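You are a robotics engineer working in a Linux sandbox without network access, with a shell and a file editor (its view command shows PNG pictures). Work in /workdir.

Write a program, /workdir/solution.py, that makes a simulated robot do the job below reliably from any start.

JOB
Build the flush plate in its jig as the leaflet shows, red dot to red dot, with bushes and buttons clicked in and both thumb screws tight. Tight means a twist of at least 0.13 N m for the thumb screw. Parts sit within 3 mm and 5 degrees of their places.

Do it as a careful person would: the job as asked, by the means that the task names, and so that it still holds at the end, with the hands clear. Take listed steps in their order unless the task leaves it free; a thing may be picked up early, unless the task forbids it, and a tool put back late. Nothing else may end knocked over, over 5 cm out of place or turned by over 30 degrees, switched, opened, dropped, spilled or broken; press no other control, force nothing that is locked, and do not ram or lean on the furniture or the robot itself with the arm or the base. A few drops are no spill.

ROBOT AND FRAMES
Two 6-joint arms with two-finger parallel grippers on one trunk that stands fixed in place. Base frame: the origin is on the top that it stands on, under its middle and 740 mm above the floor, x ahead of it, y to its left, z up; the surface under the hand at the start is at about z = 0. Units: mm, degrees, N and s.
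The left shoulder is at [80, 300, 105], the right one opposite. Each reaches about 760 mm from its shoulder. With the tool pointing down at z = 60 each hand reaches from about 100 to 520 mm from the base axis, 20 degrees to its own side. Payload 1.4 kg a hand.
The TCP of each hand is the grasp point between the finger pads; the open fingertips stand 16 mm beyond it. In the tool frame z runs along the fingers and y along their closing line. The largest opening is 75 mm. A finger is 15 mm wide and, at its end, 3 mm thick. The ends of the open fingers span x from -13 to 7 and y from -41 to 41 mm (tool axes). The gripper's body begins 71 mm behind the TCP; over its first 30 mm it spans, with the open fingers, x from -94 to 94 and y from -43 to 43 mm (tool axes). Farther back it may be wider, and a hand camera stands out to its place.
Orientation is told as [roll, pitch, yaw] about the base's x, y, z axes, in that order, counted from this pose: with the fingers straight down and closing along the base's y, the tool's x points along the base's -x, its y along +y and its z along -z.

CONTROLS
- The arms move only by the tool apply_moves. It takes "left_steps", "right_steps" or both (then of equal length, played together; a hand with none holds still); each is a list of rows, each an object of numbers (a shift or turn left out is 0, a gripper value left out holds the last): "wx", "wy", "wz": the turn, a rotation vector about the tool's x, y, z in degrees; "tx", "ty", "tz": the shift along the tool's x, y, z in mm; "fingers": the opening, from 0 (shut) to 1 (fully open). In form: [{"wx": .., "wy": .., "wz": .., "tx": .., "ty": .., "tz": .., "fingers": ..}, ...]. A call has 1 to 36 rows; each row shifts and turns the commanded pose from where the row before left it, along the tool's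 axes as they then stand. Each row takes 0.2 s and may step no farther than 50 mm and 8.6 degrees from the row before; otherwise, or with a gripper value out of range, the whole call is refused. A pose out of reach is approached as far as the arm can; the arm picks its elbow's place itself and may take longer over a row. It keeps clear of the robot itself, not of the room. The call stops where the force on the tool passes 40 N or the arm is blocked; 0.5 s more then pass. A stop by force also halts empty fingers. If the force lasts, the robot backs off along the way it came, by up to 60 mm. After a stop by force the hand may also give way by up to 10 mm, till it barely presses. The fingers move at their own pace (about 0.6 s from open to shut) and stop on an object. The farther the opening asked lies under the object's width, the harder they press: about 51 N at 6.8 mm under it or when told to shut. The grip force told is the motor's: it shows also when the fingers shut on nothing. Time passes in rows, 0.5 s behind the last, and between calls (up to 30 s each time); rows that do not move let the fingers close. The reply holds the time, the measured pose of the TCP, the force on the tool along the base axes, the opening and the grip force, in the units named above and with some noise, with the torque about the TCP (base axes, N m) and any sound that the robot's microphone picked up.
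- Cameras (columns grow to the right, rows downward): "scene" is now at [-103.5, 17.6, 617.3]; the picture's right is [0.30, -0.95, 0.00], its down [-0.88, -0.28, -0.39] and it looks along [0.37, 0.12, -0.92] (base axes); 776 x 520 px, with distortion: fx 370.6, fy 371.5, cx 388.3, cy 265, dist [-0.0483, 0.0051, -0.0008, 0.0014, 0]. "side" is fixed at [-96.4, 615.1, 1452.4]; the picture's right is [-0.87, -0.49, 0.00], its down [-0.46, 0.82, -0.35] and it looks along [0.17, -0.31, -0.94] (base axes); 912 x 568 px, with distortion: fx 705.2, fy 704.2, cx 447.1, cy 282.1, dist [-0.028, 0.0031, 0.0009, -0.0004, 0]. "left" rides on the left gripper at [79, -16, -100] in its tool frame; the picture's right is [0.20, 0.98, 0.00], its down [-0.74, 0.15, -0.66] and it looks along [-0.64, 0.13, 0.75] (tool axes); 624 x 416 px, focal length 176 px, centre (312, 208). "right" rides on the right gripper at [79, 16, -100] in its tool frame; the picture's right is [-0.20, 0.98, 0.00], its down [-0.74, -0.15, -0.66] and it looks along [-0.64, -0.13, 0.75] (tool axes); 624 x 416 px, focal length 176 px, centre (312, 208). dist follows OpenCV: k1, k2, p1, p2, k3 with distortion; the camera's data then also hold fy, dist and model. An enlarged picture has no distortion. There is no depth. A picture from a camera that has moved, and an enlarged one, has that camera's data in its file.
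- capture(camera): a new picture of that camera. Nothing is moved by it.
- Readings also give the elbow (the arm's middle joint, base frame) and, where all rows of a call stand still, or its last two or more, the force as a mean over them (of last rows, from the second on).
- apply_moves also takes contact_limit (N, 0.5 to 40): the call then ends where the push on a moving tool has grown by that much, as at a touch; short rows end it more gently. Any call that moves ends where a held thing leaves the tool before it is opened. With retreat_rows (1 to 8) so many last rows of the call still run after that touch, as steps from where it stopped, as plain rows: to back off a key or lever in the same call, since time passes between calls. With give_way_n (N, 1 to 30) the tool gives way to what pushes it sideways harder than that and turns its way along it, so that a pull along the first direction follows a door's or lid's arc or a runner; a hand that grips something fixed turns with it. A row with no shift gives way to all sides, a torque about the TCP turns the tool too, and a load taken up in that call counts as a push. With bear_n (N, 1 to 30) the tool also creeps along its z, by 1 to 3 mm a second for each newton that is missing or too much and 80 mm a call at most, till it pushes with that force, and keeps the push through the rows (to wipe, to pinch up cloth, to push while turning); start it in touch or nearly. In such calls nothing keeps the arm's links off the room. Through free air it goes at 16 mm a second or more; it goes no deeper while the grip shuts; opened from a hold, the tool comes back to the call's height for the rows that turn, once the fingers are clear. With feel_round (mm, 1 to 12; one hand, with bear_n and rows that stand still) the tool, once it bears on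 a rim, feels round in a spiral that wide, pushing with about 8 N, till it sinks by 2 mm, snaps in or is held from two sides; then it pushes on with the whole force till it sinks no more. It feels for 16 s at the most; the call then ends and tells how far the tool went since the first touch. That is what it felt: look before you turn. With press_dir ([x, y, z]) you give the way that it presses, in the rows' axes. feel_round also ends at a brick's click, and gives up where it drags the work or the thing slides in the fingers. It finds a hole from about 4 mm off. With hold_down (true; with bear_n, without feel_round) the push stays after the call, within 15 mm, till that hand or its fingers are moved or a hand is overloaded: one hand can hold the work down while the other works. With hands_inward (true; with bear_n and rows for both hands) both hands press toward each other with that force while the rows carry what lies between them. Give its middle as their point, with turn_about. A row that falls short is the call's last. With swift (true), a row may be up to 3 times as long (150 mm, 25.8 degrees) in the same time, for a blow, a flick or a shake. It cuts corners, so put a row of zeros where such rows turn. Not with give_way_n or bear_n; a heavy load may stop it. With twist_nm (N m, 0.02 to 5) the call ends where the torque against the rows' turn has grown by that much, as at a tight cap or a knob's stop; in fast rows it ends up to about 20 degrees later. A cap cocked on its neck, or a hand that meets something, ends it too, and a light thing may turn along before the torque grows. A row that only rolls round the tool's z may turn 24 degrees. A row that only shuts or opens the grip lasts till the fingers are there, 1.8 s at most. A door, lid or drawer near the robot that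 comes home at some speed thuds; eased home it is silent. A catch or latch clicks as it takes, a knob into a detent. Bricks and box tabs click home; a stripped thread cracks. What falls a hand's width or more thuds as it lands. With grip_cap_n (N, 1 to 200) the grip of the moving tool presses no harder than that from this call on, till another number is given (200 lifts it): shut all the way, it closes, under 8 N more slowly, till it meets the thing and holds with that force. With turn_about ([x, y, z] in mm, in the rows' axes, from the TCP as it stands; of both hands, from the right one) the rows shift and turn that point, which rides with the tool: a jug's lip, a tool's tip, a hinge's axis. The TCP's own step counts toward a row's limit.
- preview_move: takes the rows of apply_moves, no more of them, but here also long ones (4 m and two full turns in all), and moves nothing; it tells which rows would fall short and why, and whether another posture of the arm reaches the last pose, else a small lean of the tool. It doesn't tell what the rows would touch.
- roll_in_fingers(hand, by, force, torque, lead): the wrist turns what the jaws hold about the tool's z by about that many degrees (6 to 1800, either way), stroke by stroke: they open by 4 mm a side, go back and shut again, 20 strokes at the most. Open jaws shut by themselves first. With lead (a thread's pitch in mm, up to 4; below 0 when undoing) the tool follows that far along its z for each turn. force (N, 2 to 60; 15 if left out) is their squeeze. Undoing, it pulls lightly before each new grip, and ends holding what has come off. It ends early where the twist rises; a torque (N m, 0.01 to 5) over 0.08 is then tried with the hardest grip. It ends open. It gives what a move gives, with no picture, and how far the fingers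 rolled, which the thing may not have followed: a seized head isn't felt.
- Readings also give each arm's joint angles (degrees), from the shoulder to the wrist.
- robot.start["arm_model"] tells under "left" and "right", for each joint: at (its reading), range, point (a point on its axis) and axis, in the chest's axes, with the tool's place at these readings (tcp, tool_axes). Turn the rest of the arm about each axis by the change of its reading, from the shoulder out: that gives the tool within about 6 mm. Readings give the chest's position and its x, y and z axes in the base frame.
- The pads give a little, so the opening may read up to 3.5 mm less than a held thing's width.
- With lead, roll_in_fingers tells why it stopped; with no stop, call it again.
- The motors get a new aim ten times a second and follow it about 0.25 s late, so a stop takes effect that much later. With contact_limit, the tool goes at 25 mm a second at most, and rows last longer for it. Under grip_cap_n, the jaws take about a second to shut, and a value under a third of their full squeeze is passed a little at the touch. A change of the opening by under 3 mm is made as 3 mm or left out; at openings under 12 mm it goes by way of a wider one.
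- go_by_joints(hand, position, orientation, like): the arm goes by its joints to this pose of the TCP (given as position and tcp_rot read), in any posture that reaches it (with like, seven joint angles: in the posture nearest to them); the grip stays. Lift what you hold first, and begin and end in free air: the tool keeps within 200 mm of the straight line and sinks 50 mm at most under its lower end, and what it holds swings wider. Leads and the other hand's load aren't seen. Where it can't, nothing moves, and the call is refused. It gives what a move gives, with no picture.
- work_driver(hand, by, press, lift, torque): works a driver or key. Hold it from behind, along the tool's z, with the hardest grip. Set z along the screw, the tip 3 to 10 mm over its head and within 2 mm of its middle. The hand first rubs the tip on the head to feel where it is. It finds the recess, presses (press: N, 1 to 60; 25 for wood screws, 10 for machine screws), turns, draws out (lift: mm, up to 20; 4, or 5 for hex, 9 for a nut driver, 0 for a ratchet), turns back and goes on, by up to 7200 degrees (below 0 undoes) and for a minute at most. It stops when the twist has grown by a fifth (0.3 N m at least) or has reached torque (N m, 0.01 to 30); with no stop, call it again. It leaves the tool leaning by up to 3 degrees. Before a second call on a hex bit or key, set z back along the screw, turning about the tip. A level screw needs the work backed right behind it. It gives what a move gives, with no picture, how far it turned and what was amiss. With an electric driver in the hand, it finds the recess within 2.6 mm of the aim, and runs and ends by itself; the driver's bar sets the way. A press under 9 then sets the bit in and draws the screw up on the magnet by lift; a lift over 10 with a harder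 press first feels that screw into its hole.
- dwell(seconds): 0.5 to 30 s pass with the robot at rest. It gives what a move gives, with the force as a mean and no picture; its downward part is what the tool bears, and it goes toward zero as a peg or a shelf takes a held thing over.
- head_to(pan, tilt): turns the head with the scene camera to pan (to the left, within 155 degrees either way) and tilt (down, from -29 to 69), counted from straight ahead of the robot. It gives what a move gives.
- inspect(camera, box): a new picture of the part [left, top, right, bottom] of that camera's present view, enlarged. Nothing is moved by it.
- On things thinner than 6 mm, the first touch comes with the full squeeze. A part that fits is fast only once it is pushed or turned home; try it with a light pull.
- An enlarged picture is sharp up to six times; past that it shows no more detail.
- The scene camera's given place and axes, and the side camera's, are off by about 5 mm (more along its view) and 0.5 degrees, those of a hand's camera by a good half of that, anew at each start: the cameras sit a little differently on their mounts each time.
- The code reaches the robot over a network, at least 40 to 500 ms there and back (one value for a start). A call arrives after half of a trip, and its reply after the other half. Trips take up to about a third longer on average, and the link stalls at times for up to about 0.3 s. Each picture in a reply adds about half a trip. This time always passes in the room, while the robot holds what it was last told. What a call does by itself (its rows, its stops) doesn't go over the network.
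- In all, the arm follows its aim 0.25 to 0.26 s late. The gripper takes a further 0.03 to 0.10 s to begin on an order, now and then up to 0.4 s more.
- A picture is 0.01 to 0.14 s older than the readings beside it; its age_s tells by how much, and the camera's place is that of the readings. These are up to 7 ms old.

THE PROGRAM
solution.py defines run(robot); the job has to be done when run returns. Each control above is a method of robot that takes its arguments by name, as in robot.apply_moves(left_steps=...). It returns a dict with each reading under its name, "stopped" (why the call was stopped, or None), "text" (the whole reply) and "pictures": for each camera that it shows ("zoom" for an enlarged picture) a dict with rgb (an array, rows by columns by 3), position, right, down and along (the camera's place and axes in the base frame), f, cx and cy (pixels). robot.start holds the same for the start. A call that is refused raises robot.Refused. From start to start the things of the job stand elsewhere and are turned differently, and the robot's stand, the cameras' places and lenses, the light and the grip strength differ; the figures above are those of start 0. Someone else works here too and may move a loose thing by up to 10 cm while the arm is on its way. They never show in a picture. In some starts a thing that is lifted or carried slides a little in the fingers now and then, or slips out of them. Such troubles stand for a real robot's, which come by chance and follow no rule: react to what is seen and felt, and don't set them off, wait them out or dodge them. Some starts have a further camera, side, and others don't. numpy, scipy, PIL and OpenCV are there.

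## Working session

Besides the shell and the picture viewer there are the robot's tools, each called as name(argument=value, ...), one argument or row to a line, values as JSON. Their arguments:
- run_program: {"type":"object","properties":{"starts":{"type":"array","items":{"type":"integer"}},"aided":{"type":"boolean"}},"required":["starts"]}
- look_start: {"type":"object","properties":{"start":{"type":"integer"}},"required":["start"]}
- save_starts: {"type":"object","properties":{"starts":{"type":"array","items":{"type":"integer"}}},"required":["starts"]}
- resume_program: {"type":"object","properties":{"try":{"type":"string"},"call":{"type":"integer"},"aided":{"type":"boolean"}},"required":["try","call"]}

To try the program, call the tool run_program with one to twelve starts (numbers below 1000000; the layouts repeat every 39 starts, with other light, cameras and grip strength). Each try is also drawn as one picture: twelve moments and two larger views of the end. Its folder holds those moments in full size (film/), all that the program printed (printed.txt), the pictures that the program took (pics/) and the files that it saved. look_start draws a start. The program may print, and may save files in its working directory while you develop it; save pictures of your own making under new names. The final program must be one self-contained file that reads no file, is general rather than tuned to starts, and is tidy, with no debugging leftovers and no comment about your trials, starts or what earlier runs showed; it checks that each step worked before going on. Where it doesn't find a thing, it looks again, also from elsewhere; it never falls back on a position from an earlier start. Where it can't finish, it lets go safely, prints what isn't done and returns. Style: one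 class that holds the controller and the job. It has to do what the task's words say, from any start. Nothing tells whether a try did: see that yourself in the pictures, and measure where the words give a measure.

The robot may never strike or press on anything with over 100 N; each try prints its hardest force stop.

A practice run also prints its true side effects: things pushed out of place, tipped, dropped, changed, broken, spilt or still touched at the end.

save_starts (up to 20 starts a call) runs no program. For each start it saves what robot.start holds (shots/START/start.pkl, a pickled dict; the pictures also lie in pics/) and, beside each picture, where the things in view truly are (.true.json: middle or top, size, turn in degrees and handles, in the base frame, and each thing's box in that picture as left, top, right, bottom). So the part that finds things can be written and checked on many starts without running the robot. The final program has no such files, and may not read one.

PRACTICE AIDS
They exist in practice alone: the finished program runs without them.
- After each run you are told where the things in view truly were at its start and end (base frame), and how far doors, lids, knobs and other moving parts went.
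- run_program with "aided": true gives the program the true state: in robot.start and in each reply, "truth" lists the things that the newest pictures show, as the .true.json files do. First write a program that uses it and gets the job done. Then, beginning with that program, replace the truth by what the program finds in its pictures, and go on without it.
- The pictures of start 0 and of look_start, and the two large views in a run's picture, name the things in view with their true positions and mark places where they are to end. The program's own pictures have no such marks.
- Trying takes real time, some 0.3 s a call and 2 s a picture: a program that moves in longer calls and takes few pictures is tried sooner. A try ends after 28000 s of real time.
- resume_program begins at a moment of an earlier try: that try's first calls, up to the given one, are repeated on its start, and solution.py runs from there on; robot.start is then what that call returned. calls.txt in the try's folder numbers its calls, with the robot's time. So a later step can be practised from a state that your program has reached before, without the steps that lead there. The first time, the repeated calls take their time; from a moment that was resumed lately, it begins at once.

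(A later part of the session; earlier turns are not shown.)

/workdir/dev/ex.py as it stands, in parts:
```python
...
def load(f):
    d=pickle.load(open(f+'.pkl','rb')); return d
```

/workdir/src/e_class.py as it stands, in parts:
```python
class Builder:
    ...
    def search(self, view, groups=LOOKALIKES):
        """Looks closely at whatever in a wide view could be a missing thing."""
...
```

```bash
cd /workdir; for s in 1 3 4 5; do echo == $s; grep -E "SETBACK|SITS|SLID|CRASH" runs/038_start$s/log.txt | cut -c1-170; done
```

```text
== 1
[  99  133.7] SLID bush 0.61 chi 15 -> 0.72
[ 128  167.1] SITS bush None [ 0. -0.  0.] tilt 0.0 yaw -0.0
[ 132  171.9] SITS bush False [2.2 5.9 7.1] tilt 0.4 yaw -2.6
[ 136  177.9] SITS bush False [2.7 5.8 7.3] tilt 0.6 yaw -2.5
[ 136  177.9] SETBACK put in a bush : the bush does not sit in its place
[ 262  368.9] SLID blue rod 0.80 chi 1 -> 0.93
[ 287  401.8] SETBACK put in a green rod : something holds the right hand back
[ 290  405.1] SETBACK put in a green rod : the right arm falls short
[ 304  418.9] SETBACK put in a green rod : something holds the right hand back
[ 307  422.2] SETBACK put in a green rod : the right arm falls short
[ 393  538.4] SLID rocker 0.77 chi 2 -> 0.90
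[ 409  557.4] SETBACK put in a rocker : the rocker cannot be put in as it is held
[ 508  669.3] SLID spring 0.82 chi 1 -> 0.95
[ 561  737.6] SITS rocker False [ 2.  -1.3 -2.8] tilt 2.4 yaw 1.0
[ 567  742.0] SITS rocker None [0. 0. 0.] tilt 0.0 yaw -0.0
[ 777 1003.8] SETBACK put in a screw : the screw cannot be got hold of
[ 909 1169.3] SETBACK put in a screw : the screw cannot be got hold of
[1042 1330.0] SETBACK put in a screw : the screw cannot be got hold of
[1174 1490.3] SETBACK put in a screw : the screw cannot be got hold of
[1174 1490.3] CRASH or: the screw cannot be got hold of
== 3
[ 185  248.1] SLID blue rod 0.77 chi 1 -> 0.90
[ 202  270.2] SLID green rod 0.18 chi 16 -> 0.90
[ 354  467.2] SLID spring 0.64 chi 2 -> 0.75
[ 382  501.7] SLID spring 0.66 chi 1 -> 0.79
[ 408  537.5] SITS rocker False [ 4.3  3.7 -5.1] tilt 3.4 yaw -1.9
[ 703 1134.7] SITS rocker False [ 4.2  3.  -5. ] tilt 3.3 yaw -1.7
[ 739 1169.1] SETBACK put in a small button : no grasp takes the small button to its place
[ 743 1172.4] SETBACK put in a small button : no grasp takes the small button to its place
[ 747 1176.0] SETBACK put in a small button : no grasp takes the small button to its place
[ 751 1179.7] SETBACK put in a small button : no grasp takes the small button to its place
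[ 755 1182.7] SETBACK put in a small button : no grasp takes the small button to its place
[ 759 1186.4] SETBACK put in a small button : no grasp takes the small button to its place
[ 763 1190.0] SETBACK put in a small button : no grasp takes the small button to its place
[ 767 1193.0] SETBACK put in a small button : no grasp takes the small button to its place
[ 771 1196.6] SETBACK put in a small button : no grasp takes the small button to its place
[ 775 1199.7] SETBACK put in a small button : no grasp takes the small button to its place
[ 775 1199.7] CRASH takes the small button to its place
== 4
[ 152  199.4] SLID bush 0.68 chi 0 -> 0.80
[ 405  494.1] SITS rocker False [ 1.9 -2.3 -2.8] tilt 2.8 yaw 1.8
[ 411  498.1] SITS rocker None [0. 0. 0.] tilt 0.0 yaw -0.0
[ 700 1095.2] SITS rocker False [ 1.9 -1.1 -3.3] tilt 3.3 yaw 1.9
[ 706 1099.3] SITS rocker None [0. 0. 0.] tilt 0.0 yaw -0.0
== 5
[ 149  204.6] SLID bush 0.55 chi 6 -> 0.69
[ 295  420.7] SETBACK put in a rocker : the right arm falls short
[ 331  475.8] SLID rocker 0.64 chi 1 -> 0.72
[ 403  567.5] SLID spring 0.64 chi 1 -> 0.78
```

```bash
cd /workdir; cat > dev/truth.py <<'E'
import sys,re,collections,numpy as np
D=collections.defaultdict(list)
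for d in sys.argv[1:]:
    last=None
    for l in open(d+'/log.txt'):
        m=re.search(r'TRUTH (.*) ([lr]) est-true \[(.*)\] deep (\S+) side (\S+) tilt (\S+) +(\S+)',l)
        if m: last=(m[1],float(m[4]),float(m[5]),float(m[6]),[float(x) for x in m[3].split()])
        if 'SINK' in l and last:
            D[last[0]].append((last[1],last[2],last[3],np.hypot(*last[4][:2]),last[4][2],'True' in l)); last=None
for k,v in D.items():
    a=np.array(v,float); print(f'{k:13s} n {len(a):3d} ok {a[:,5].mean():.2f} deep {np.median(a[:,0]):.1f}±{a[:,0].std():.1f} side {a[:,1].mean():.1f} max {a[:,1].max():.1f} xy {a[:,3].mean():.1f} max {a[:,3].max():.1f} z {np.median(a[:,4]):.1f} tilt {a[:,2].mean():.1f} max {a[:,2].max():.0f}')
E
python3 dev/truth.py runs/038_start*; grep -E "STEP|DONE" runs/038_start4/log.txt | cut -c1-130 | grep DONE
```

```text
bush          n  12 ok 0.75 deep 1.5±1.4 side 0.9 max 2.1 xy 1.3 max 2.3 z -1.1 tilt 2.0 max 4
blue rod      n  10 ok 0.40 deep 2.1±0.9 side 0.7 max 1.7 xy 0.8 max 1.8 z -2.0 tilt 1.5 max 3
green rod     n   4 ok 1.00 deep 0.8±0.8 side 0.6 max 1.1 xy 1.0 max 2.0 z -0.2 tilt 1.2 max 2
rocker        n   9 ok 0.89 deep 2.1±0.7 side 1.2 max 2.0 xy 1.9 max 2.7 z -1.2 tilt 1.0 max 2
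spring        n  19 ok 0.84 deep 0.5±1.5 side 1.0 max 1.8 xy 1.4 max 3.3 z -0.5 tilt 3.9 max 11
plate         n   4 ok 1.00 deep 0.4±0.4 side 0.6 max 0.8 xy 0.4 max 0.7 z -0.7 tilt 0.0 max 0
screw         n   7 ok 1.00 deep -1.5±1.7 side 1.8 max 3.0 xy 2.4 max 4.3 z 0.8 tilt 0.7 max 2
large button  n   4 ok 0.75 deep 2.3±0.6 side 0.9 max 1.5 xy 1.5 max 1.9 z -2.0 tilt 0.5 max 1
small button  n   2 ok 1.00 deep 2.8±0.1 side 1.2 max 1.3 xy 2.9 max 3.0 z -1.1 tilt 0.5 max 1
[  55   87.7] DONE survey lost ['frame']
[  93  137.4] DONE fit frame True [ 0.  -0.  -0.4] tilt 0.1 yaw 0.2
[ 124  165.4] DONE fit bush True [-0.2  0.2 -0.1] tilt 0.6 yaw 1.2
[ 167  212.1] DONE fit bush True [-0.5 -0.  -0.5] tilt 0.5 yaw 0.3
[ 211  273.4] DONE fit blue rod True [-1.7  1.6 -1.1] tilt 1.6 yaw 1.6
[ 250  324.2] DONE fit green rod True [ 0.5  0.6 -0.8] tilt 0.5 yaw -3.1
[ 275  354.2] DONE fit rocker True [ 1.2 -0.7 -1.4] tilt 0.7 yaw 0.3
[ 300  382.1] DONE fit rocker True [0.8 0.8 0. ] tilt 1.0 yaw 0.3
[ 326  412.8] DONE fit spring True [ 0.3  0.7 -0.7] tilt 0.2 yaw 1.3
[ 351  438.4] DONE fit spring True [ 0.   0.3 -0. ] tilt 0.6 yaw 3.9
[ 379  467.1] DONE fit spring True [ 0.4 -0.   0.2] tilt 0.2 yaw -0.8
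[ 402  491.4] DONE fit spring True [-0.2 -0.1  0.2] tilt 1.4 yaw -0.2
[ 422  501.2] DONE review lost []
[ 446  529.1] DONE fit plate True [ 0.6 -0.9 -0.4] tilt 0.4 yaw -0.5
[ 490  594.0] DONE fit screw False [-0.5 -0.3  1. ] tilt 0.5 yaw 1.0
[ 533  652.3] DONE fit screw False [-0.4 -0.4  0.4] tilt 0.3 yaw 1.2
[ 616  879.1] DONE tighten screw True [ 0.   0.2 -5.5] tilt 0.8 yaw 1.9
[ 697 1091.2] DONE tighten screw True [ 0.2 -0.  -5.3] tilt 0.9 yaw 0.8
[ 717 1102.3] DONE review lost []
[ 740 1127.9] DONE fit large button False [-1.2  0.2 -1.2] tilt 0.6 yaw -0.1
[ 762 1154.9] DONE fit small button False [ 0.2 -0.2 -0.8] tilt 1.4 yaw 0.1
[ 775 1166.0] DONE click large button True [-0.3 -0.2 -0.6] tilt 2.8 yaw 0.0
[ 790 1180.5] DONE click small button True [-0.2  0.8 -2.5] tilt 1.4 yaw -0.3
```

```bash
cd /workdir; awk '{n=substr($0,2,4)+0} n>=88 && n<=136' runs/038_start1/log.txt | grep -v "see . \(jig\|rack\|frame\)" | cut -c1-200
```

```text
[  88  119.3]   apply l 13  f=75 -> [511.7  28.3  81.4] F [-4.4  2.3  0.3] w 74.9 0.1  
[  90  123.3] see l bush  OK sup 0.69 seen 1.00 chi 3.1 d [-3.2 -1.8  2.9 -0.3 -0.   2.8] [514.9  23.8   8. ] tilt 0.1 yaw 5.2
[  91  123.3]   apply l 5  f=42 -> [510.6  22.5  41.6] F [ 0.8 -0.4  1.6] w 41.9 0.0  
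[  92  125.6] see l bush  OK sup 0.59 seen 1.00 chi 8.1 d [-0.2 -2.   0.2 -0.2  0.6 -0.8] [515.2  23.1   8. ] tilt 0.2 yaw 4.5
[  93  125.6]   apply l 4 {'contact_limit': 12}  -> [511.3  22.4  26.3] F [ 1.  -0.6  0.3] w 41.9 0.0  
[  94  127.4]   apply l 1 {'grip_cap_n': 60} f=0 -> [510.9  21.7  24.5] F [0.6 0.  0.2] w 16.8 58.2  
[  95  128.5]   apply l 4   -> [511.4  22.1  39.3] F [-8.   4.6 -2.9] w 16.8 58.0  
[  96  129.9] see l bush held OK sup 0.62 seen 0.68 chi 4.2 d [ 1.4 -0.5 -0.2 -0.7 -0.1  0.1] [517.3  23.1  22.7] tilt 0.5 yaw 4.1
[  97  129.9]   apply l 14   -> [290.5 216.2  93.2] F [ 3.1 -0.2  1.4] w 16.8 58.1  
[  99  133.7] SLID bush 0.61 chi 15 -> 0.72
[  99  133.7] see l bush held OK sup 0.72 seen 0.88 chi 1.8 d [-2.5  1.   1.   1.5  3.   0.3] [291.6 216.9  78.3] tilt 3.3 yaw -14.4
[  99  133.7] TRUTH bush l est-true [-0.5 -0.2 -0. ] deep -0.2 side 0.4 tilt 0  3.3 
[ 100  133.7]   apply l 6   -> [294.4 219.7  51.5] F [-0.3 -0.4  1.1] w 16.8 58.2  
[ 101  136.2] see l bush held OK sup 0.59 seen 0.71 chi 1.9 d [-0.4  0.   0.3 -0.1 -0.6 -0. ] [295.6 219.5  37. ] tilt 1.0 yaw -15.0
[ 101  136.2] TRUTH bush l est-true [-1.5  0.4  0.7] deep -1.6 side 0.6 tilt 4  1.0 
[ 102  136.2]   apply l 1   -> [293.8 219.9  44.8] F [1.  0.8 2.2] w 16.8 58.2  
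[ 103  137.5]   apply l 1   -> [293.8 219.6  45.3] F [ 0.9 -0.5  0.3] w 16.8 57.7  
[ 104  138.3]   apply l 4   -> [295.2 219.8  44.7] F [-0.7  1.7 11.1] w 16.8 57.8  
[ 105  139.8]   apply l 20   -> [297.5 219.5  45.1] F [-1.5 -0.7  5.7] w 16.8 57.7  
[ 105  144.4] SINK bush False from [-0.5  0.4  8.9] to [3.2 0.3 8.7] early 2.5
[ 106  144.4]   apply l 1   -> [292.9 219.4  47.9] F [-2.4  0.1 -3.1] w 16.8 58.1  
[ 107  145.3] see l bush held OK sup 0.64 seen 0.71 chi 0.2 d [ 0.1 -0.1 -0.  -0.1 -0.1  0.2] [293.8 220.4  33.1] tilt 0.5 yaw -14.5
[ 107  145.3] TRUTH bush l est-true [-0.2  0.3  0.8] deep -0.6 side 0.6 tilt 2  0.5 
[ 108  145.3]   apply l 1   -> [296.4 216.5  47.5] F [-1.5  1.  -0.7] w 16.8 57.9  
[ 109  146.5]   apply l 4   -> [298.  216.   45.1] F [-0.7  1.6  5. ] w 16.8 57.7  
[ 110  148.0]   apply l 20   -> [298.7 216.4  45.1] F [-3.   0.9  4.4] w 16.8 57.8  
[ 110  152.7] SINK bush False from [ 0.6 -0.4 10.8] to [ 2.9 -0.5  8.4] early 2.5
[ 111  152.7]   apply l 1   -> [295.7 216.7  49.7] F [ 0.7 -0.8 -3.4] w 16.8 58.2  
[ 112  153.5] see l bush held OK sup 0.65 seen 0.71 chi 1.0 d [ 0.3 -0.1 -0.1  0.  -0.4  0.1] [297.1 216.8  35.1] tilt 0.5 yaw -15.0
[ 112  153.5] TRUTH bush l est-true [-1.   0.7 -0.3] deep -1.0 side 0.7 tilt 3  0.5 
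[ 113  153.5]   apply l 1   -> [293.5 219.5  48.5] F [-3.5 -1.4 -2.6] w 16.8 58.0  
[ 114  154.7]   apply l 1   -> [292.8 220.7  46.1] F [-0.5  0.5  0.7] w 16.8 58.1  
[ 115  155.5]   apply l 4   -> [293.2 219.4  40.3] F [0.5 0.  2.7] w 16.8 57.8  
[ 116  157.0]   apply l 1   -> [293.2 218.4  40.1] F [2.2 2.8 6.3] w 16.8 58.1  
[ 116  157.8] SINK bush True from [0.4 0.5 9.5] to [ 0.8 -1.8  3.5] early 2.5
[ 117  157.8]   apply l 1   -> [292.7 219.6  39.5] F [-0.5  1.   7.9] w 16.8 58.1  
[ 118  158.7]   apply l 1   -> [290.3 220.   36.5] F [-0.9  1.  11.2] w 16.8 58.2  
[ 119  159.7]   apply l 1   -> [288.5 220.7  34.6] F [ 0.5  0.6 20. ] w 16.8 58.0  
[ 120  160.5]   apply l 1   -> [287.6 222.1  33.2] F [ 0.1 -0.2 21.8] w 16.8 58.4  {'left hand out of reach, approached as far as the arm can': "row 1 (row 1: the arm would meet the robot's body; shor
[ 121  161.3]   apply l 2   -> [292.6 219.4  39.6] F [1.2 0.6 7.8] w 16.8 58.2  
[ 122  162.4]   apply l 2   -> [294.2 219.2  45.9] F [ 1.1  0.3 -1.7] w 16.8 57.9  
[ 123  163.5]   apply l 1   -> [298.2 217.7  55.2] F [ 1.6 -3.   0.4] w 16.8 58.0  
[ 124  164.4]   apply l 1  f=27 -> [298.  217.5  55.7] F [-0.5  0.  -0.1] w 26.7 0.0  
[ 125  165.5]   apply l 5   -> [302.4 217.4 113.4] F [-0.6 -0.1 -2. ] w 26.7 0.1  
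[ 127  167.1] see l bush  NO sup 0.20 seen 0.90 chi 3.0 d [-1.1  1.7  1.6  2.8  0.4 -0.1] [295.5 218.9  21.9] tilt 0.1 yaw -89.8
[ 128  167.1] see l bush  NO sup 0.21 seen 0.79 chi 3.6 d [  3.8  -0.    1.7   0.6 -17.3   0.3] [295.5 218.9  21.9] tilt 0.1 yaw -89.8
[ 128  167.1] SITS bush None [ 0. -0.  0.] tilt 0.0 yaw -0.0
[ 129  167.1]   apply l 16  f=75 -> [278.3 243.7 164.7] F [-3.1 -0.4 -3.7] w 74.9 0.1  
[ 131  171.9] see l bush  NO sup 0.21 seen 0.78 chi 4.7 d [ 1.8  3.2  0.3  0.6 -2.2  1. ] [295.6 218.9  21.8] tilt 0.1 yaw -89.8
[ 132  171.9] see l bush  OK sup 0.96 seen 1.00 chi 4.0 d [ 2.4  6.6  7.5  0.5  0.2 -2.6] [301.5 216.7  29. ] tilt 0.3 yaw -92.4
[ 132  171.9] SITS bush False [2.2 5.9 7.1] tilt 0.4 yaw -2.6
[ 133  171.9]   apply l 22  f=75 -> [267.4 206.  161.1] F [0.2 1.3 0.1] w 74.9 0.0  
[ 135  177.9] see l bush  NO sup 0.24 seen 1.00 chi 4.4 d [ 0.6  3.6  0.7 -0.5  0.9  0.6] [295.6 218.8  21.8] tilt 0.1 yaw -89.8
[ 136  177.9] see l bush  OK sup 0.86 seen 1.00 chi 4.1 d [ 3.   6.4  7.7 -0.3 -0.6 -2.5] [301.4 216.1  29.1] tilt 0.7 yaw -92.3
[ 136  177.9] SITS bush False [2.7 5.8 7.3] tilt 0.6 yaw -2.5
[ 136  177.9] SETBACK put in a bush : the bush does not sit in its place
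```

```bash
cd /workdir; awk '{n=substr($0,2,4)+0} n>=272 && n<=335' runs/038_start1/log.txt | grep -v "see . \(jig\|rack\|frame\)" | cut -c1-220
```

```text
[ 272  380.4]   apply l 1  f=22 -> [291.6 336.   49.1] F [-1.   0.2  0.9] w 22.8 0.0  
[ 273  381.5]   apply l 5   -> [291.1 336.1  95.3] F [-0.6 -0.8 -1.6] w 22.8 0.0  
[ 275  383.2] see l blue rod  OK sup 0.98 seen 1.05 chi 0.3 d [-0.6  0.2 -0.3  0.6 -0.9  0.3] [294.3 344.1  31.5] tilt 1.1 yaw -89.4
[ 275  383.2] DONE fit blue rod True [-0.5  0.2 -0.2] tilt 1.1 yaw 0.3
[ 275  383.2] DUMP c275.pkl
[ 275  383.2] STEP fit green rod
[ 275  383.2] PLAN green rod [ 248.  -257.6    6.9] tilt 80.7 yaw -26.0 right cost 6.4 rise 6 w 14 q [ -3.  23. 114.  69.  11. -20.] tilt 28 
[ 276  383.2]   apply l 27   -> [133.2 450.3 168.1] F [ 1.3 -0.2 -2. ] w 22.8 0.1  
[ 277  390.1]   apply r 10  f=75 -> [ 256.5 -261.4   78. ] F [-2.7 -0.4  0.3] w 74.9 0.2  
[ 279  392.8] see r green rod  OK sup 0.80 seen 1.00 chi 1.5 d [-0.5  0.9  0.1  0.1  0.   0.9] [ 248.  -257.2    6.9] tilt 80.8 yaw -26.0
[ 280  392.8]   apply r 4  f=19 -> [ 253.5 -259.9   41.3] F [ 2.3 -1.4  1.7] w 40.3 0.1  
[ 281  394.9] see r green rod  OK sup 0.79 seen 1.00 chi 1.7 d [-0.7 -0.4  0.2  0.1 -0.1  1. ] [ 248.  -257.3    7. ] tilt 80.7 yaw -26.0
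[ 282  394.9]   apply r 1   -> [ 256.3 -261.3   38.5] F [ 5.5 -0.3 -1.3] w 20.1 0.0  
[ 283  396.0]   apply r 4 {'contact_limit': 12}  -> [ 247.8 -259.6   34.2] F [0.5 0.7 0.2] w 18.8 0.1 stopped in row 4 (right hand): the force on the tool changed by as much as was asked; the commanded pose now lies on t
[ 284  398.3]   apply r 1   -> [ 250.5 -260.9   28.5] F [ 1.9 -1.3  4.3] w 19.1 1.2  
[ 285  399.2]   apply r 1   -> [ 251.3 -261.5   27.5] F [-1.  -0.3  6.2] w 19.1 2.1  
[ 286  400.0]   apply r 1   -> [ 251.7 -261.4   26.8] F [ 1.9 -1.1  8.4] w 19.1 2.8  
[ 287  400.9]   apply r 1   -> [ 251.7 -261.1   26.4] F [ 1.8 -0.7 10.9] w 19.1 3.5  
[ 287  401.8] SETBACK put in a green rod : something holds the right hand back
[ 288  401.8]   apply r 1  f=31 -> [ 257.7 -263.2   19.4] F [ 3.2 -1.3  9.3] w 31.4 0.1  
[ 289  402.8]   apply r 1   -> [ 257.7 -263.2   19.4] F [ 2.5 -1.9 10. ] w 31.4 0.1  
[ 290  403.7]   apply r 4   -> [ 269.1 -266.    36.6] F [-0.8 -0.8 -0.5] w 31.4 0.0  
[ 290  405.1] SETBACK put in a green rod : the right arm falls short
[ 291  405.1]   apply r 1   -> [ 269.2 -266.    36.5] F [ 0.2 -0.5 -0.9] w 31.4 0.1  
[ 292  406.0]   apply r 1   -> [ 268.7 -265.6   56.9] F [-1.3  0.8 -2.1] w 31.4 0.1  
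[ 293  406.8]   apply r 1  f=75 -> [ 268.7 -265.9   57. ] F [ 0.2  0.2 -1.3] w 74.9 0.0  
[ 294  408.1] STEP fit green rod
[ 294  408.1] PLAN green rod [ 248.1 -257.2    7. ] tilt 80.6 yaw -26.0 right cost 8.3 rise 6 w 14 q [ -5.  30. 109.  74.  14. -16.] tilt 36 
[ 295  408.1]   apply r 4  f=75 -> [ 256.6 -264.2   75.2] F [-2.   0.8 -0.9] w 74.9 0.1  
[ 297  410.1] see r green rod  OK sup 0.81 seen 1.00 chi 1.3 d [0.1 0.4 0.1 0.  0.  1.1] [ 248.1 -257.3    7. ] tilt 80.6 yaw -26.0
[ 298  410.1]   apply r 5  f=19 -> [ 256.5 -263.4   37.7] F [ 0.1 -1.4  0.9] w 39.9 0.0  
[ 299  412.3] see r green rod  OK sup 0.84 seen 1.00 chi 1.7 d [-0.5  0.5 -0.9 -0.2  0.3  0.8] [ 248.1 -257.2    7. ] tilt 80.7 yaw -26.0
[ 300  412.3]   apply r 4 {'contact_limit': 12}  -> [ 254.6 -260.5   31.9] F [-0.2  0.7  5.9] w 18.8 3.4  
[ 301  414.8]   apply r 1   -> [ 254.1 -259.9   31.9] F [-0.1 -0.6  5. ] w 18.8 3.3  
[ 302  415.6]   apply r 1   -> [ 253.8 -260.9   31. ] F [ 3.7  0.6 10.8] w 18.8 3.9  
[ 303  416.5]   apply r 1   -> [ 246.8 -257.9   30.8] F [ 0.6  0.6 10.1] w 19.5 2.4  
[ 304  417.9]   apply r 1   -> [ 245.7 -258.    29.7] F [-1.8  0.7 11.4] w 19.5 3.7  
[ 304  418.9] SETBACK put in a green rod : something holds the right hand back
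[ 305  418.9]   apply r 1  f=32 -> [ 254.9 -259.2   19.6] F [ 2.5  0.8 10.5] w 31.4 0.1  
[ 306  419.9]   apply r 1   -> [ 254.9 -259.2   19.6] F [0.8 1.1 9.6] w 31.4 0.0  
[ 307  420.8]   apply r 4   -> [ 265.5 -268.3   24.3] F [ 0.7  1.1 -0.7] w 31.7 0.1  
[ 307  422.2] SETBACK put in a green rod : the right arm falls short
[ 308  422.2]   apply r 1   -> [ 266.8 -268.8   24.2] F [-1.2  0.8  0.5] w 31.7 0.0  
[ 309  423.1]   apply r 4   -> [ 269.4 -269.7   47.6] F [ 0.3  0.3 -2.3] w 31.7 0.0  
[ 310  424.6]   apply r 1  f=75 -> [ 269.9 -269.6   48.8] F [ 0.6  0.3 -1. ] w 74.9 0.0  
[ 311  425.6] STEP fit green rod
[ 311  425.6] PLAN green rod [ 248.2 -257.2    7. ] tilt 80.7 yaw -26.0 right cost 10.9 rise 6 w 14 q [ -4.  22. 115.  68.  14. -17.] tilt 28 
[ 312  425.6]   apply r 1  f=75 -> [ 254.9 -264.1   74.8] F [ 2.9 -1.5  0.2] w 74.9 0.0  
[ 314  427.4] see r green rod  NO sup 0.12 seen 1.00 chi 3.9 d [ 0.6  0.7  1.9 -0.1 -0.3  0.2] [ 248.2 -257.2    7. ] tilt 80.6 yaw -26.0
[ 315  427.4] recognise 315 [ 226. -294.] green rod -> green rod [ 226.5 -291.7    7.1] tilt 79.0 yaw -79.8 green rod:0.87(0.88,0)
[ 315  427.4] see r green rod  OK sup 0.85 seen 0.99 chi 2.1 d [-1.4 -0.4  0.3 -0.1 -0.5 -0.1] [ 226.5 -291.7    7.2] tilt 78.6 yaw -79.7
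[ 315  427.4] PLAN green rod [ 226.5 -291.7    7.2] tilt 78.6 yaw -79.7 right cost 9.0 rise 6 w 14 q [ 21. -18. 146.  53.  -4.  80.] tilt 4 via [ 151.6 -100.     7. ] tilt 80.0 yaw 180.0
[ 316  427.4]   apply r 19  f=75 -> [ 223.4 -293.9   72.4] F [ 2.2 -0.2  0.8] w 74.9 0.1  
[ 318  433.7] see r green rod  OK sup 0.79 seen 1.01 chi 11.1 d [-0.8  1.  -0.8  0.   1.3  0.5] [ 226.7 -291.4    7.2] tilt 79.7 yaw -79.7
[ 319  433.7]   apply r 5  f=38 -> [ 224.1 -293.1   33. ] F [ 3.9 -0.6  1.1] w 39.9 0.1  
[ 320  435.9] see r green rod  OK sup 0.79 seen 1.00 chi 2.0 d [ 0.5 -0.9 -0.2 -0.   0.3  0.7] [ 226.6 -291.5    7.2] tilt 79.9 yaw -79.7
[ 321  435.9]   apply r 5 {'contact_limit': 12}  -> [ 223.7 -294.7   15.4] F [-0.7  0.6  2.4] w 37.0 0.0  
[ 322  438.0]   apply r 1 {'grip_cap_n': 30} f=0 -> [ 222.8 -294.3   15.2] F [-1.6 -1.4  0.9] w 12.9 27.4  
[ 323  439.9]   apply r 4   -> [ 221.9 -295.6   30.7] F [ 0.1  0.  -0.8] w 12.9 27.5  
[ 324  441.3] see r green rod held OK sup 0.83 seen 0.61 chi 5.3 d [ 0.6  0.5 -1.1  1.   1.  -0.4] [ 223.9 -292.2   21.8] tilt 80.9 yaw -80.7
[ 325  441.3]   apply r 19   -> [ 147.3 -103.3   44.4] F [ 1.2 -1.5  1.3] w 12.9 27.5  
[ 327  446.1]   apply r 4   -> [ 144.7 -100.9   27.6] F [0.1 0.  0.8] w 12.9 27.3  
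[ 328  447.9]   apply r 4   -> [ 144.  -100.9   18.6] F [1.1 0.4 3.6] w 12.9 27.1  
[ 329  449.3]   apply r 1   -> [ 143.9 -101.    18.8] F [-0.2 -0.5  2.1] w 12.9 27.5  
[ 330  450.2]   apply r 1  f=23 -> [ 144.  -101.4   18.2] F [1.4 1.1 1.8] w 22.8 0.1  
[ 331  451.2]   apply r 5   -> [ 143.8 -102.    64.2] F [-0.4  0.5 -2.2] w 23.1 0.1  
[ 331  452.9] PLAN green rod [ 151.6 -100.     7. ] tilt 80.0 yaw 180.0 left cost 4.5 rise 6 w 14 q [-90.  32.  91.  57.  42.  90.] tilt 43 
[ 332  452.9]   apply r 10   -> [ 227.5 -313.6  166.7] F [ 0.2  1.7 -1.5] w 23.1 0.1  
[ 333  455.9]   apply l 23  f=75 -> [ 137.2 -102.5   72.9] F [ 2.   4.  -0.8] w 74.9 0.0  
[ 335  461.1] see l green rod  OK sup 0.81 seen 1.02 chi 1.4 d [-0.8 -0.5  1.4  0.4  0.1 -0.3] [150.6 -99.2   7.1] tilt 80.1 yaw 179.6
```

```bash
cd /workdir; python3 - <<'E'
import json,glob,pickle
f=glob.glob('shots/1/**/*scene*.true.json',recursive=True)[0]
d=json.load(open(f)); L=d if isinstance(d,list) else d['things']
for u in L: print(u['name'],u['size'],u['centre'],u.get('tilt'))
f=open('runs/038_start1/rec.pkl','rb'); seen=set()
for s in (1,3,4,5):
  f=open(f'runs/038_start{s}/rec.pkl','rb'); n=0
  while True:
    try: k,kw,r=pickle.load(f)
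    except EOFError: break
    if k=='follow': continue
    n+=1
    for a,b in r.items():
        if 'reach' in a: print(s,n,a,'::',b)
E
grep -E "screw" runs/038_start1/log.txt | head -8 | cut -c1-200; awk '{n=substr($0,2,4)+0} n>=285 && n<=296' runs/038_start5/log.txt | cut -c1-250
```

```text
back frame [260.0, 100.0, 32.0] [183.0, 529.0, 16.0] 0
face plate [270.0, 110.0, 14.0] [462.0, 659.0, 7.0] 0
blue push rod [14.0, 14.0, 35.0] [161.0, -158.0, 5.0] 81
rocker [38.0, 24.0, 9.0] [76.0, 174.0, 5.0] 0
green push rod [14.0, 14.0, 35.0] [239.0, -254.0, 5.0] 81
rocker [38.0, 24.0, 9.0] [385.0, -182.0, 5.0] 0
spring [14.0, 14.0, 31.0] [289.0, 60.0, 45.0] 0
spring [14.0, 14.0, 31.0] [289.0, 20.0, 45.0] 0
spring [14.0, 14.0, 31.0] [289.0, -20.0, 45.0] 0
spring [14.0, 14.0, 31.0] [289.0, -60.0, 45.0] 0
guide bush [18.0, 18.0, 18.0] [513.0, 22.0, 9.0] 0
thumb screw [22.0, 22.0, 30.0] [275.0, -237.0, 11.0] 90
large button [109.0, 59.0, 16.0] [457.0, 170.0, 8.0] 0
guide bush [18.0, 18.0, 18.0] [181.0, 124.0, 9.0] 0
thumb screw [22.0, 22.0, 30.0] [143.0, -47.0, 11.0] 90
small button [75.0, 59.0, 16.0] [405.0, -85.0, 8.0] 0
1 120 left hand out of reach, approached as far as the arm can :: row 1 (row 1: the arm would meet the robot's body; short by 13.0 mm and 3.0 degrees)
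5 295 right hand out of reach, approached as far as the arm can :: row 2 (row 2: the arm would meet the robot's body; short by 11.0 mm and 0.0 degrees)
[  18   25.0] recognise 18 [ 274. -238.] bush -> screw [ 273.4 -236.2   11.1] tilt 90.0 yaw -175.4 screw:0.64(0.57,0) screw:0.64(0.57,0) screw:0.62(0.54,0)
[  18   25.0] see s screw  OK sup 0.72 seen 1.00 chi 0.0 d [-0.   0.  -0.   0.   0.   0.2] [ 273.4 -236.2   11.1] tilt 90.0 yaw -175.5
[  19   25.0] recognise 19 [148. -56.] bush -> screw [144.3 -49.9  11. ] tilt 90.0 yaw -78.0 screw:0.66(0.65,0) screw:0.65(0.63,0) screw:0.63(0.59,0)
[  19   25.0] see s screw  OK sup 0.66 seen 1.00 chi 0.1 d [ 0.2 -0.  -0.   0.   0.   0. ] [144.3 -49.9  11. ] tilt 90.0 yaw -78.0
[ 601  777.6] STEP fit screw
[ 601  777.6] PLAN screw [ 273.9 -235.4   11. ] tilt 90.0 yaw -175.3 right cost 6.6 rise 6 w 22 q [ 15.   3. 126.  51.  -1. -11.] tilt 1 via [157.4  51.5  11. ] tilt 90.0 yaw 150.0
[ 605  784.7] see r screw  NO sup 0.02 seen 1.00 chi 0.1 d [-0.1  0.3 -0.3 -0.   0.   0. ] [ 273.9 -235.4   11. ] tilt 90.0 yaw -175.3
[ 606  784.7] recognise 606 [ 248. -258.] bush -> screw [ 248.6 -256.8   12.1] tilt 179.3 yaw 177.8 screw:0.74(0.73,-1) screw:0.45(0.69,0) bush:0.44(0.63,-1)
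[ 285  399.7]   apply r 21  f=75 -> [234.9 -11.7 154.9] F [-0.4 -3.4 -2.2] w 75.0 0.2  
[ 287  404.8] see r jig  OK sup 0.89 seen 0.58 chi 0.8 d [ 9.1 -4.9 -1.5  0.2 -0.7  1.1] [238.7 334.6   0.1] tilt 0.1 yaw -88.7
[ 287  404.8] see r rack  OK sup 0.90 seen 0.97 chi 0.9 d [-1.1 -0.1 -1.1  0.3  0.1 -0.1] [237.3  -2.1   1. ] tilt 0.2 yaw -85.9
[ 287  404.8] see r frame  OK sup 0.79 seen 0.21 chi 1.0 d [ 0.3 -0.4 -0.1  0.   0.  -0.1] [238.6 335.   17.8] tilt 0.1 yaw -88.8
[ 288  404.8]   apply r 13  f=75 -> [197.6  30.5 159.5] F [1.3 2.5 1.4] w 75.0 0.0  
[ 289  409.3] see r jig  OK sup 0.91 seen 0.53 chi 0.7 d [-1.8  1.8  1.9  0.3  0.1  0.1] [238.7 334.6   0.1] tilt 0.1 yaw -88.8
[ 289  409.3] see r rack  OK sup 0.96 seen 0.98 chi 1.0 d [ 0.4 -0.4  1.   0.  -0.1 -0.1] [237.3  -2.    1. ] tilt 0.2 yaw -85.9
[ 289  409.3] see r frame  OK sup 0.72 seen 0.72 chi 0.8 d [-0.1  0.1 -0.6  0.1 -0.1  0. ] [238.6 334.9  17.8] tilt 0.1 yaw -88.9
[ 290  409.3]   apply r 23  f=75 -> [289.9 -26.7 159.7] F [-0.3 -0.1 -0.6] w 75.0 0.0  
[ 291  415.3] see r jig  OK sup 0.97 seen 1.00 chi 0.8 d [ 0.5  2.6 -2.1 -0.3 -0.1 -0.4] [238.7 334.5   0.1] tilt 0.1 yaw -88.8
[ 291  415.3] see r rack  OK sup 0.96 seen 1.00 chi 1.5 d [ 1.3 -0.2  0.9 -0.   0.2  0.2] [237.   -2.4   1. ] tilt 0.2 yaw -86.0
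[ 291  415.3] see r frame  NO sup 0.00 seen 0.00 chi 0.0 d [0. 0. 0. 0. 0. 0.] [238.6 334.8  17.8] tilt 0.1 yaw -88.9
[ 292  415.3]   apply r 10  f=75 -> [ 167.6 -237.    73.1] F [2.6 1.8 0.9] w 75.0 0.1  
[ 293  418.6] see r jig  NO sup 0.00 seen 0.00 chi 0.0 d [0. 0. 0. 0. 0. 0.] [238.8 334.4   0.1] tilt 0.1 yaw -88.8
[ 293  418.6] see r rack  OK sup 0.93 seen 1.00 chi 2.7 d [ 0.4 -3.7 -0.5 -0.8  0.2 -0.2] [236.5  -2.7   1. ] tilt 0.2 yaw -86.1
[ 293  418.6] see r frame  NO sup 0.00 seen 0.00 chi 0.0 d [0. 0. 0. 0. 0. 0.] [238.6 334.5  17.8] tilt 0.1 yaw -89.0
[ 294  418.6] see r rocker  OK sup 0.72 seen 1.00 chi 9.2 d [-1.2 -0.3  0.5  1.5  0.6 -0.1] [ 159.8 -215.4    4.3] tilt 0.5 yaw 121.4
[ 295  418.6]   apply r 5  f=36 -> [ 164.9 -240.1   72.3] F [-0.2  0.4 -1. ] w 36.1 0.0  {'right hand out of reach, approached as far as the arm can': "row 2 (row 2: the arm would meet the robot's body; short by 11.0 mm and 0.0 degrees)"}
[ 295  420.7] SETBACK put in a rocker : the right arm falls short
[ 296  420.7]   apply r 1   -> [ 164.9 -240.    72.3] F [-0.8  0.9 -0.1] w 36.1 0.1  
```

```bash
cd /workdir; cat dev/mont.py; python3 dev/mont.py a 2 1 runs/038_start1/o/0279.jpg runs/038_start1/o/0281.jpg runs/038_start1/o/0297.jpg runs/038_start1/o/0299.jpg
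```

```text
import sys,cv2,numpy as np
out,cols,scale=sys.argv[1],int(sys.argv[2]),float(sys.argv[3])
ims=[]
for f in sys.argv[4:]:
    im=cv2.imread(f)
    if im is None: print('missing',f); continue
    if not ims: H,W=int(im.shape[0]*scale),int(im.shape[1]*scale)
    k=min(W/im.shape[1],H/im.shape[0]); r=cv2.resize(im,None,fx=k,fy=k,interpolation=cv2.INTER_AREA if k<1 else cv2.INTER_CUBIC)[:H,:W]
    im=np.zeros((H,W,3),np.uint8); im[:r.shape[0],:r.shape[1]]=r
    cv2.putText(im,f.split('/')[-1][:-4],(3,13),0,.45,(0,255,255),1); ims.append(im)
while len(ims)%cols: ims.append(ims[0]*0)
cv2.imwrite('/workdir/v/'+out+'.png',np.vstack([np.hstack(ims[i:i+cols]) for i in range(0,len(ims),cols)]))
```

View /workdir/v/a.png

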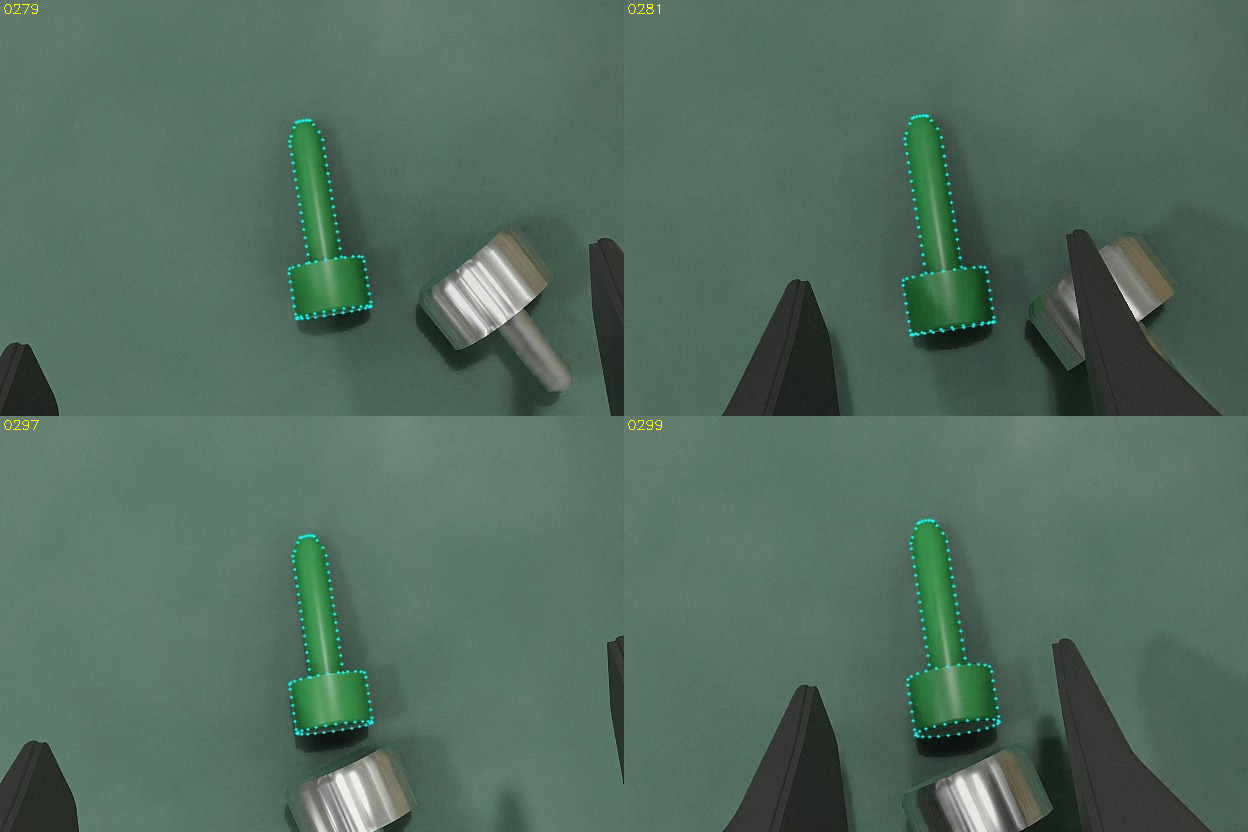

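```bash
cd /workdir; awk '{n=substr($0,2,4)+0} n>=600 && n<=790' runs/038_start1/log.txt | grep -E "PLAN|recogn|SETB|screw  (NO|OK)" | cut -c1-190 | head -30; grep -E "small button" runs/038_start3/log.txt | head -5 | cut -c1-200; grep -n "PLAN rocker" runs/038_start5/log.txt | cut -c1-200; grep "PLAN bush" runs/038_start1/log.txt | cut -c1-200
```

```text
[ 601  777.6] PLAN screw [ 273.9 -235.4   11. ] tilt 90.0 yaw -175.3 right cost 6.6 rise 6 w 22 q [ 15.   3. 126.  51.  -1. -11.] tilt 1 via [157.4  51.5  11. ] tilt 90.0 yaw 150.0
[ 605  784.7] see r screw  NO sup 0.02 seen 1.00 chi 0.1 d [-0.1  0.3 -0.3 -0.   0.   0. ] [ 273.9 -235.4   11. ] tilt 90.0 yaw -175.3
[ 606  784.7] recognise 606 [ 248. -258.] bush -> screw [ 248.6 -256.8   12.1] tilt 179.3 yaw 177.8 screw:0.74(0.73,-1) screw:0.45(0.69,0) bush:0.44(0.63,-1)
[ 606  784.7] see r screw  OK sup 0.73 seen 0.98 chi 1.2 d [-0.2 -0.2 -0.9  0.4 -0.4  1.8] [ 248.7 -256.9   12.2] tilt 178.9 yaw 176.1
[ 606  784.7] PLAN screw [144.5 -49.3  11. ] tilt 90.0 yaw -77.9 left cost 8.5 rise 6 w 22 q [-77.  34.  84.  62.   0.  -1.] tilt 0 via [ 73. -70.  11.] tilt 90.0 yaw 0.0
[ 610  794.2] see l screw  OK sup 0.67 seen 1.00 chi 2.0 d [-1.1  0.1  0.2  0.1  0.1  0.5] [144.5 -49.4  11.1] tilt 90.2 yaw -77.9
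[ 612  796.2] see l screw  OK sup 0.63 seen 1.00 chi 0.4 d [-0.7 -0.4  0.2 -0.1 -0.   0. ] [144.5 -49.4  11.1] tilt 90.2 yaw -77.9
[ 623  811.5] PLAN screw [ 73. -70.  11.] tilt 90.0 yaw 0.0 left cost 2.6 rise 6 w 22 q [-69.  38.  90.  65. -28.  66.] tilt 30 
[ 626  814.0] see l screw  OK sup 0.57 seen 1.00 chi 10.9 d [-2.4  0.7 -1.1  0.3 -2.7 -0.8] [ 72.4 -68.8  11.3] tilt 87.2 yaw -0.3
[ 628  816.1] see l screw  OK sup 0.49 seen 0.99 chi 3.9 d [-1.1 -0.7 -0.8  0.1 -0.5 -0.7] [ 72.3 -68.7  11.3] tilt 87.0 yaw -0.3
[ 647  838.0] see l screw  OK sup 0.77 seen 0.79 chi 1.5 d [-0.7 -1.9  0.4 -0.   0.  -0.2] [293.6 396.5  54.4] tilt 0.1 yaw -90.3
[ 647  838.0] PLAN screw [ 248.7 -256.8   12.2] tilt 178.9 yaw 176.0 right cost 18.6 rise 6 w 22 q [ 27. -11. 140.  51.  -1.  74.] tilt 1 via [160. -70.  12.] tilt 180.0 yaw 180.0
[ 651  846.8] see r screw  OK sup 0.72 seen 1.00 chi 7.1 d [-0.5 -0.6 -1.7 -0.   0.6 -0.8] [ 248.6 -256.7   12.3] tilt 179.3 yaw 176.7
[ 653  848.8] see r screw  OK sup 0.71 seen 1.00 chi 1.2 d [-0.1 -0.3  0.  -0.   0.1 -0.7] [ 248.7 -256.8   12.3] tilt 179.4 yaw 177.4
[ 664  864.0] PLAN screw [160. -70.  12.] tilt 180.0 yaw 165.0 right cost 18.3 rise 6 w 22 q [ 70.  10. 120.  51.  -0.  20.] tilt 0 via [ 130. -100.   12.] tilt 180.0 yaw 180.0
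[ 667  865.8] see r screw  OK sup 0.76 seen 1.00 chi 2.8 d [ 2.4  1.2 -0.6 -1.7  0.2 -0.1] [158.3 -68.7  12.1] tilt 178.4 yaw 165.1
[ 669  868.0] see r screw  OK sup 0.77 seen 1.01 chi 1.1 d [ 1.   1.2 -0.2 -0.1  0.2  0.4] [158.2 -68.5  12.1] tilt 178.5 yaw 164.6
[ 680  882.8] PLAN screw [ 130. -100.   12.] tilt 180.0 yaw 150.0 right cost 18.3 rise 6 w 22 q [ 69.   2. 128.  50.  -0.  -9.] tilt 0 via [ 370. -250.   12.] tilt 180.0 yaw 180.0
[ 683  885.3] see r screw  OK sup 0.74 seen 1.00 chi 2.2 d [-1.2  0.6 -0.5 -1.5 -0.6  1.1] [ 131.2 -100.3   12.1] tilt 178.4 yaw 148.9
[ 685  887.5] see r screw  OK sup 0.73 seen 1.00 chi 1.2 d [ 1.2  0.4 -0.8 -0.1  0.2  0.3] [ 131.  -100.2   12.1] tilt 178.4 yaw 148.6
[ 696  904.4] PLAN screw [ 370. -250.   12.] tilt 180.0 yaw 150.0 right cost 18.3 rise 6 w 22 q [ 15.  20. 106.  54.  -0.  45.] tilt 0 via [160. -40.  12.] tilt 180.0 yaw 180.0
[ 699  906.5] see r screw  OK sup 0.75 seen 1.00 chi 2.0 d [-0.2 -0.7 -0.9 -1.4 -0.6 -0.6] [ 369.3 -250.5   12.1] tilt 178.6 yaw 150.6
[ 701  908.6] see r screw  OK sup 0.65 seen 1.01 chi 0.3 d [-0.1  0.1 -0.1  0.1 -0.1 -0.2] [ 369.3 -250.4   12.1] tilt 178.7 yaw 150.7
[ 712  923.9] PLAN screw [160. -40.  12.] tilt 180.0 yaw 150.0 right cost 18.3 rise 6 w 22 q [ 68.  16. 112.  52.  -0.  -8.] tilt 0 via [ 340. -220.   12.] tilt 180.0 yaw 180.0
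[ 715  925.7] see r screw  OK sup 0.75 seen 0.99 chi 3.6 d [ 0.7 -2.3 -0.8 -1.8 -0.3  0.7] [158.3 -41.7  12.1] tilt 178.2 yaw 149.3
[ 717  927.9] see r screw  OK sup 0.73 seen 1.00 chi 1.1 d [ 0.2  0.4 -0.2  0.2  0.2  0.3] [158.4 -41.6  12.1] tilt 178.4 yaw 149.1
[ 728  943.3] PLAN screw [ 340. -220.   12.] tilt 180.0 yaw 150.0 right cost 18.3 rise 6 w 22 q [ 21.  16. 111.  53.  -0.  39.] tilt 0 via [ 340. -190.   12.] tilt 180.0 yaw 180.0
[ 731  945.5] see r screw  OK sup 0.75 seen 1.00 chi 1.9 d [ 1.  -0.6 -0.6 -1.4 -0.4 -2.7] [ 338.7 -219.9   12.1] tilt 178.6 yaw 152.7
[ 733  947.6] see r screw  OK sup 0.69 seen 1.00 chi 0.4 d [-0.2  0.3  0.4  0.1 -0.1 -0. ] [ 338.8 -219.9   12.1] tilt 178.7 yaw 152.7
[ 744  962.3] PLAN screw [ 340. -190.   12.] tilt 180.0 yaw 165.0 right cost 18.3 rise 6 w 22 q [ 29.  15. 113.  52.  -0.  61.] tilt 0 via [ 340. -220.   12.] tilt 180.0 yaw 180.0
[   4    1.5] recognise 2 [765. 130.] frame -> None  large button:0.41(0.29,1) large button:0.39(0.22,1) small button:0.37(0.22,1)
[   7   10.1] recognise 7 [770. 140.] frame -> None  large button:0.41(0.28,1) large button:0.33(0.21,1) small button:0.32(0.22,1)
[   7   10.1] recognise 7 [770. 160.] frame -> None  large button:0.34(0.28,1) small button:0.33(0.22,1) large button:0.32(0.21,1)
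[   7   10.1] recognise 7 [150.  50.] frame -> large button [139.7  56.2  -0.1] tilt 0.2 yaw 139.0 large button:0.77(0.88,1) large button:0.73(0.76,1) small button:0.63(0.72,1)
[   8   10.1] recognise 7 [505. 125.] frame -> small button [497.9 125.9  -0. ] tilt 0.4 yaw 176.3 small button:0.80(0.78,1) small button:0.80(0.78,1) small button:0.75(0.67,1)
354:[ 249  346.1] PLAN rocker [504.6  84.7   4.3] tilt 2.6 yaw -29.3 left cost 3.2 rise 6 w 12 q [-27.  43.  68.  54.   1.  -3.] tilt 14 
406:[ 283  395.8] PLAN rocker [ 159.8 -214.7    4.3] tilt 1.8 yaw 121.5 right cost 9.5 rise 6 w 12 q [ -5. -17. 149.  57.  13. -53.] tilt 16 via [87.7 -2.9  4.5] tilt 0.0 yaw 150.0
434:[ 299  424.5] PLAN rocker [ 159.8 -215.4    4.3] tilt 0.5 yaw 121.3 right cost 10.8 rise 6 w 38 q [ 33.   8. 130.  64.   1.  -1.] tilt 22 via [100.  -85.8   4.5] tilt 0.0 yaw 90.0
453:[ 315  447.8] PLAN rocker [100.  -85.8   4.5] tilt 0.0 yaw 90.0 left cost 1.8 rise 6 w 12 q [-84.  28.  93.  44.  -1.  -5.] tilt 15 
[  60   91.7] PLAN bush [181.2 124.6   7.9] tilt 1.1 yaw 3.5 left cost 0.6 rise 6 w 18 q [-54.  -7. 133.  47.   4.  27.] tilt 8 
[  87  119.3] PLAN bush [515.5  23.3   7.9] tilt 0.1 yaw 2.1 left cost 3.0 rise 6 w 18 q [-32.  43.  71.  36.   2.   3.] tilt 30 
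[ 140  182.0] PLAN bush [301.4 216.1  29.1] tilt 0.7 yaw -92.3 left cost 1.1 rise 6 w 18 q [-14.  -1. 122.  58.   7.  87.] tilt 7 
```

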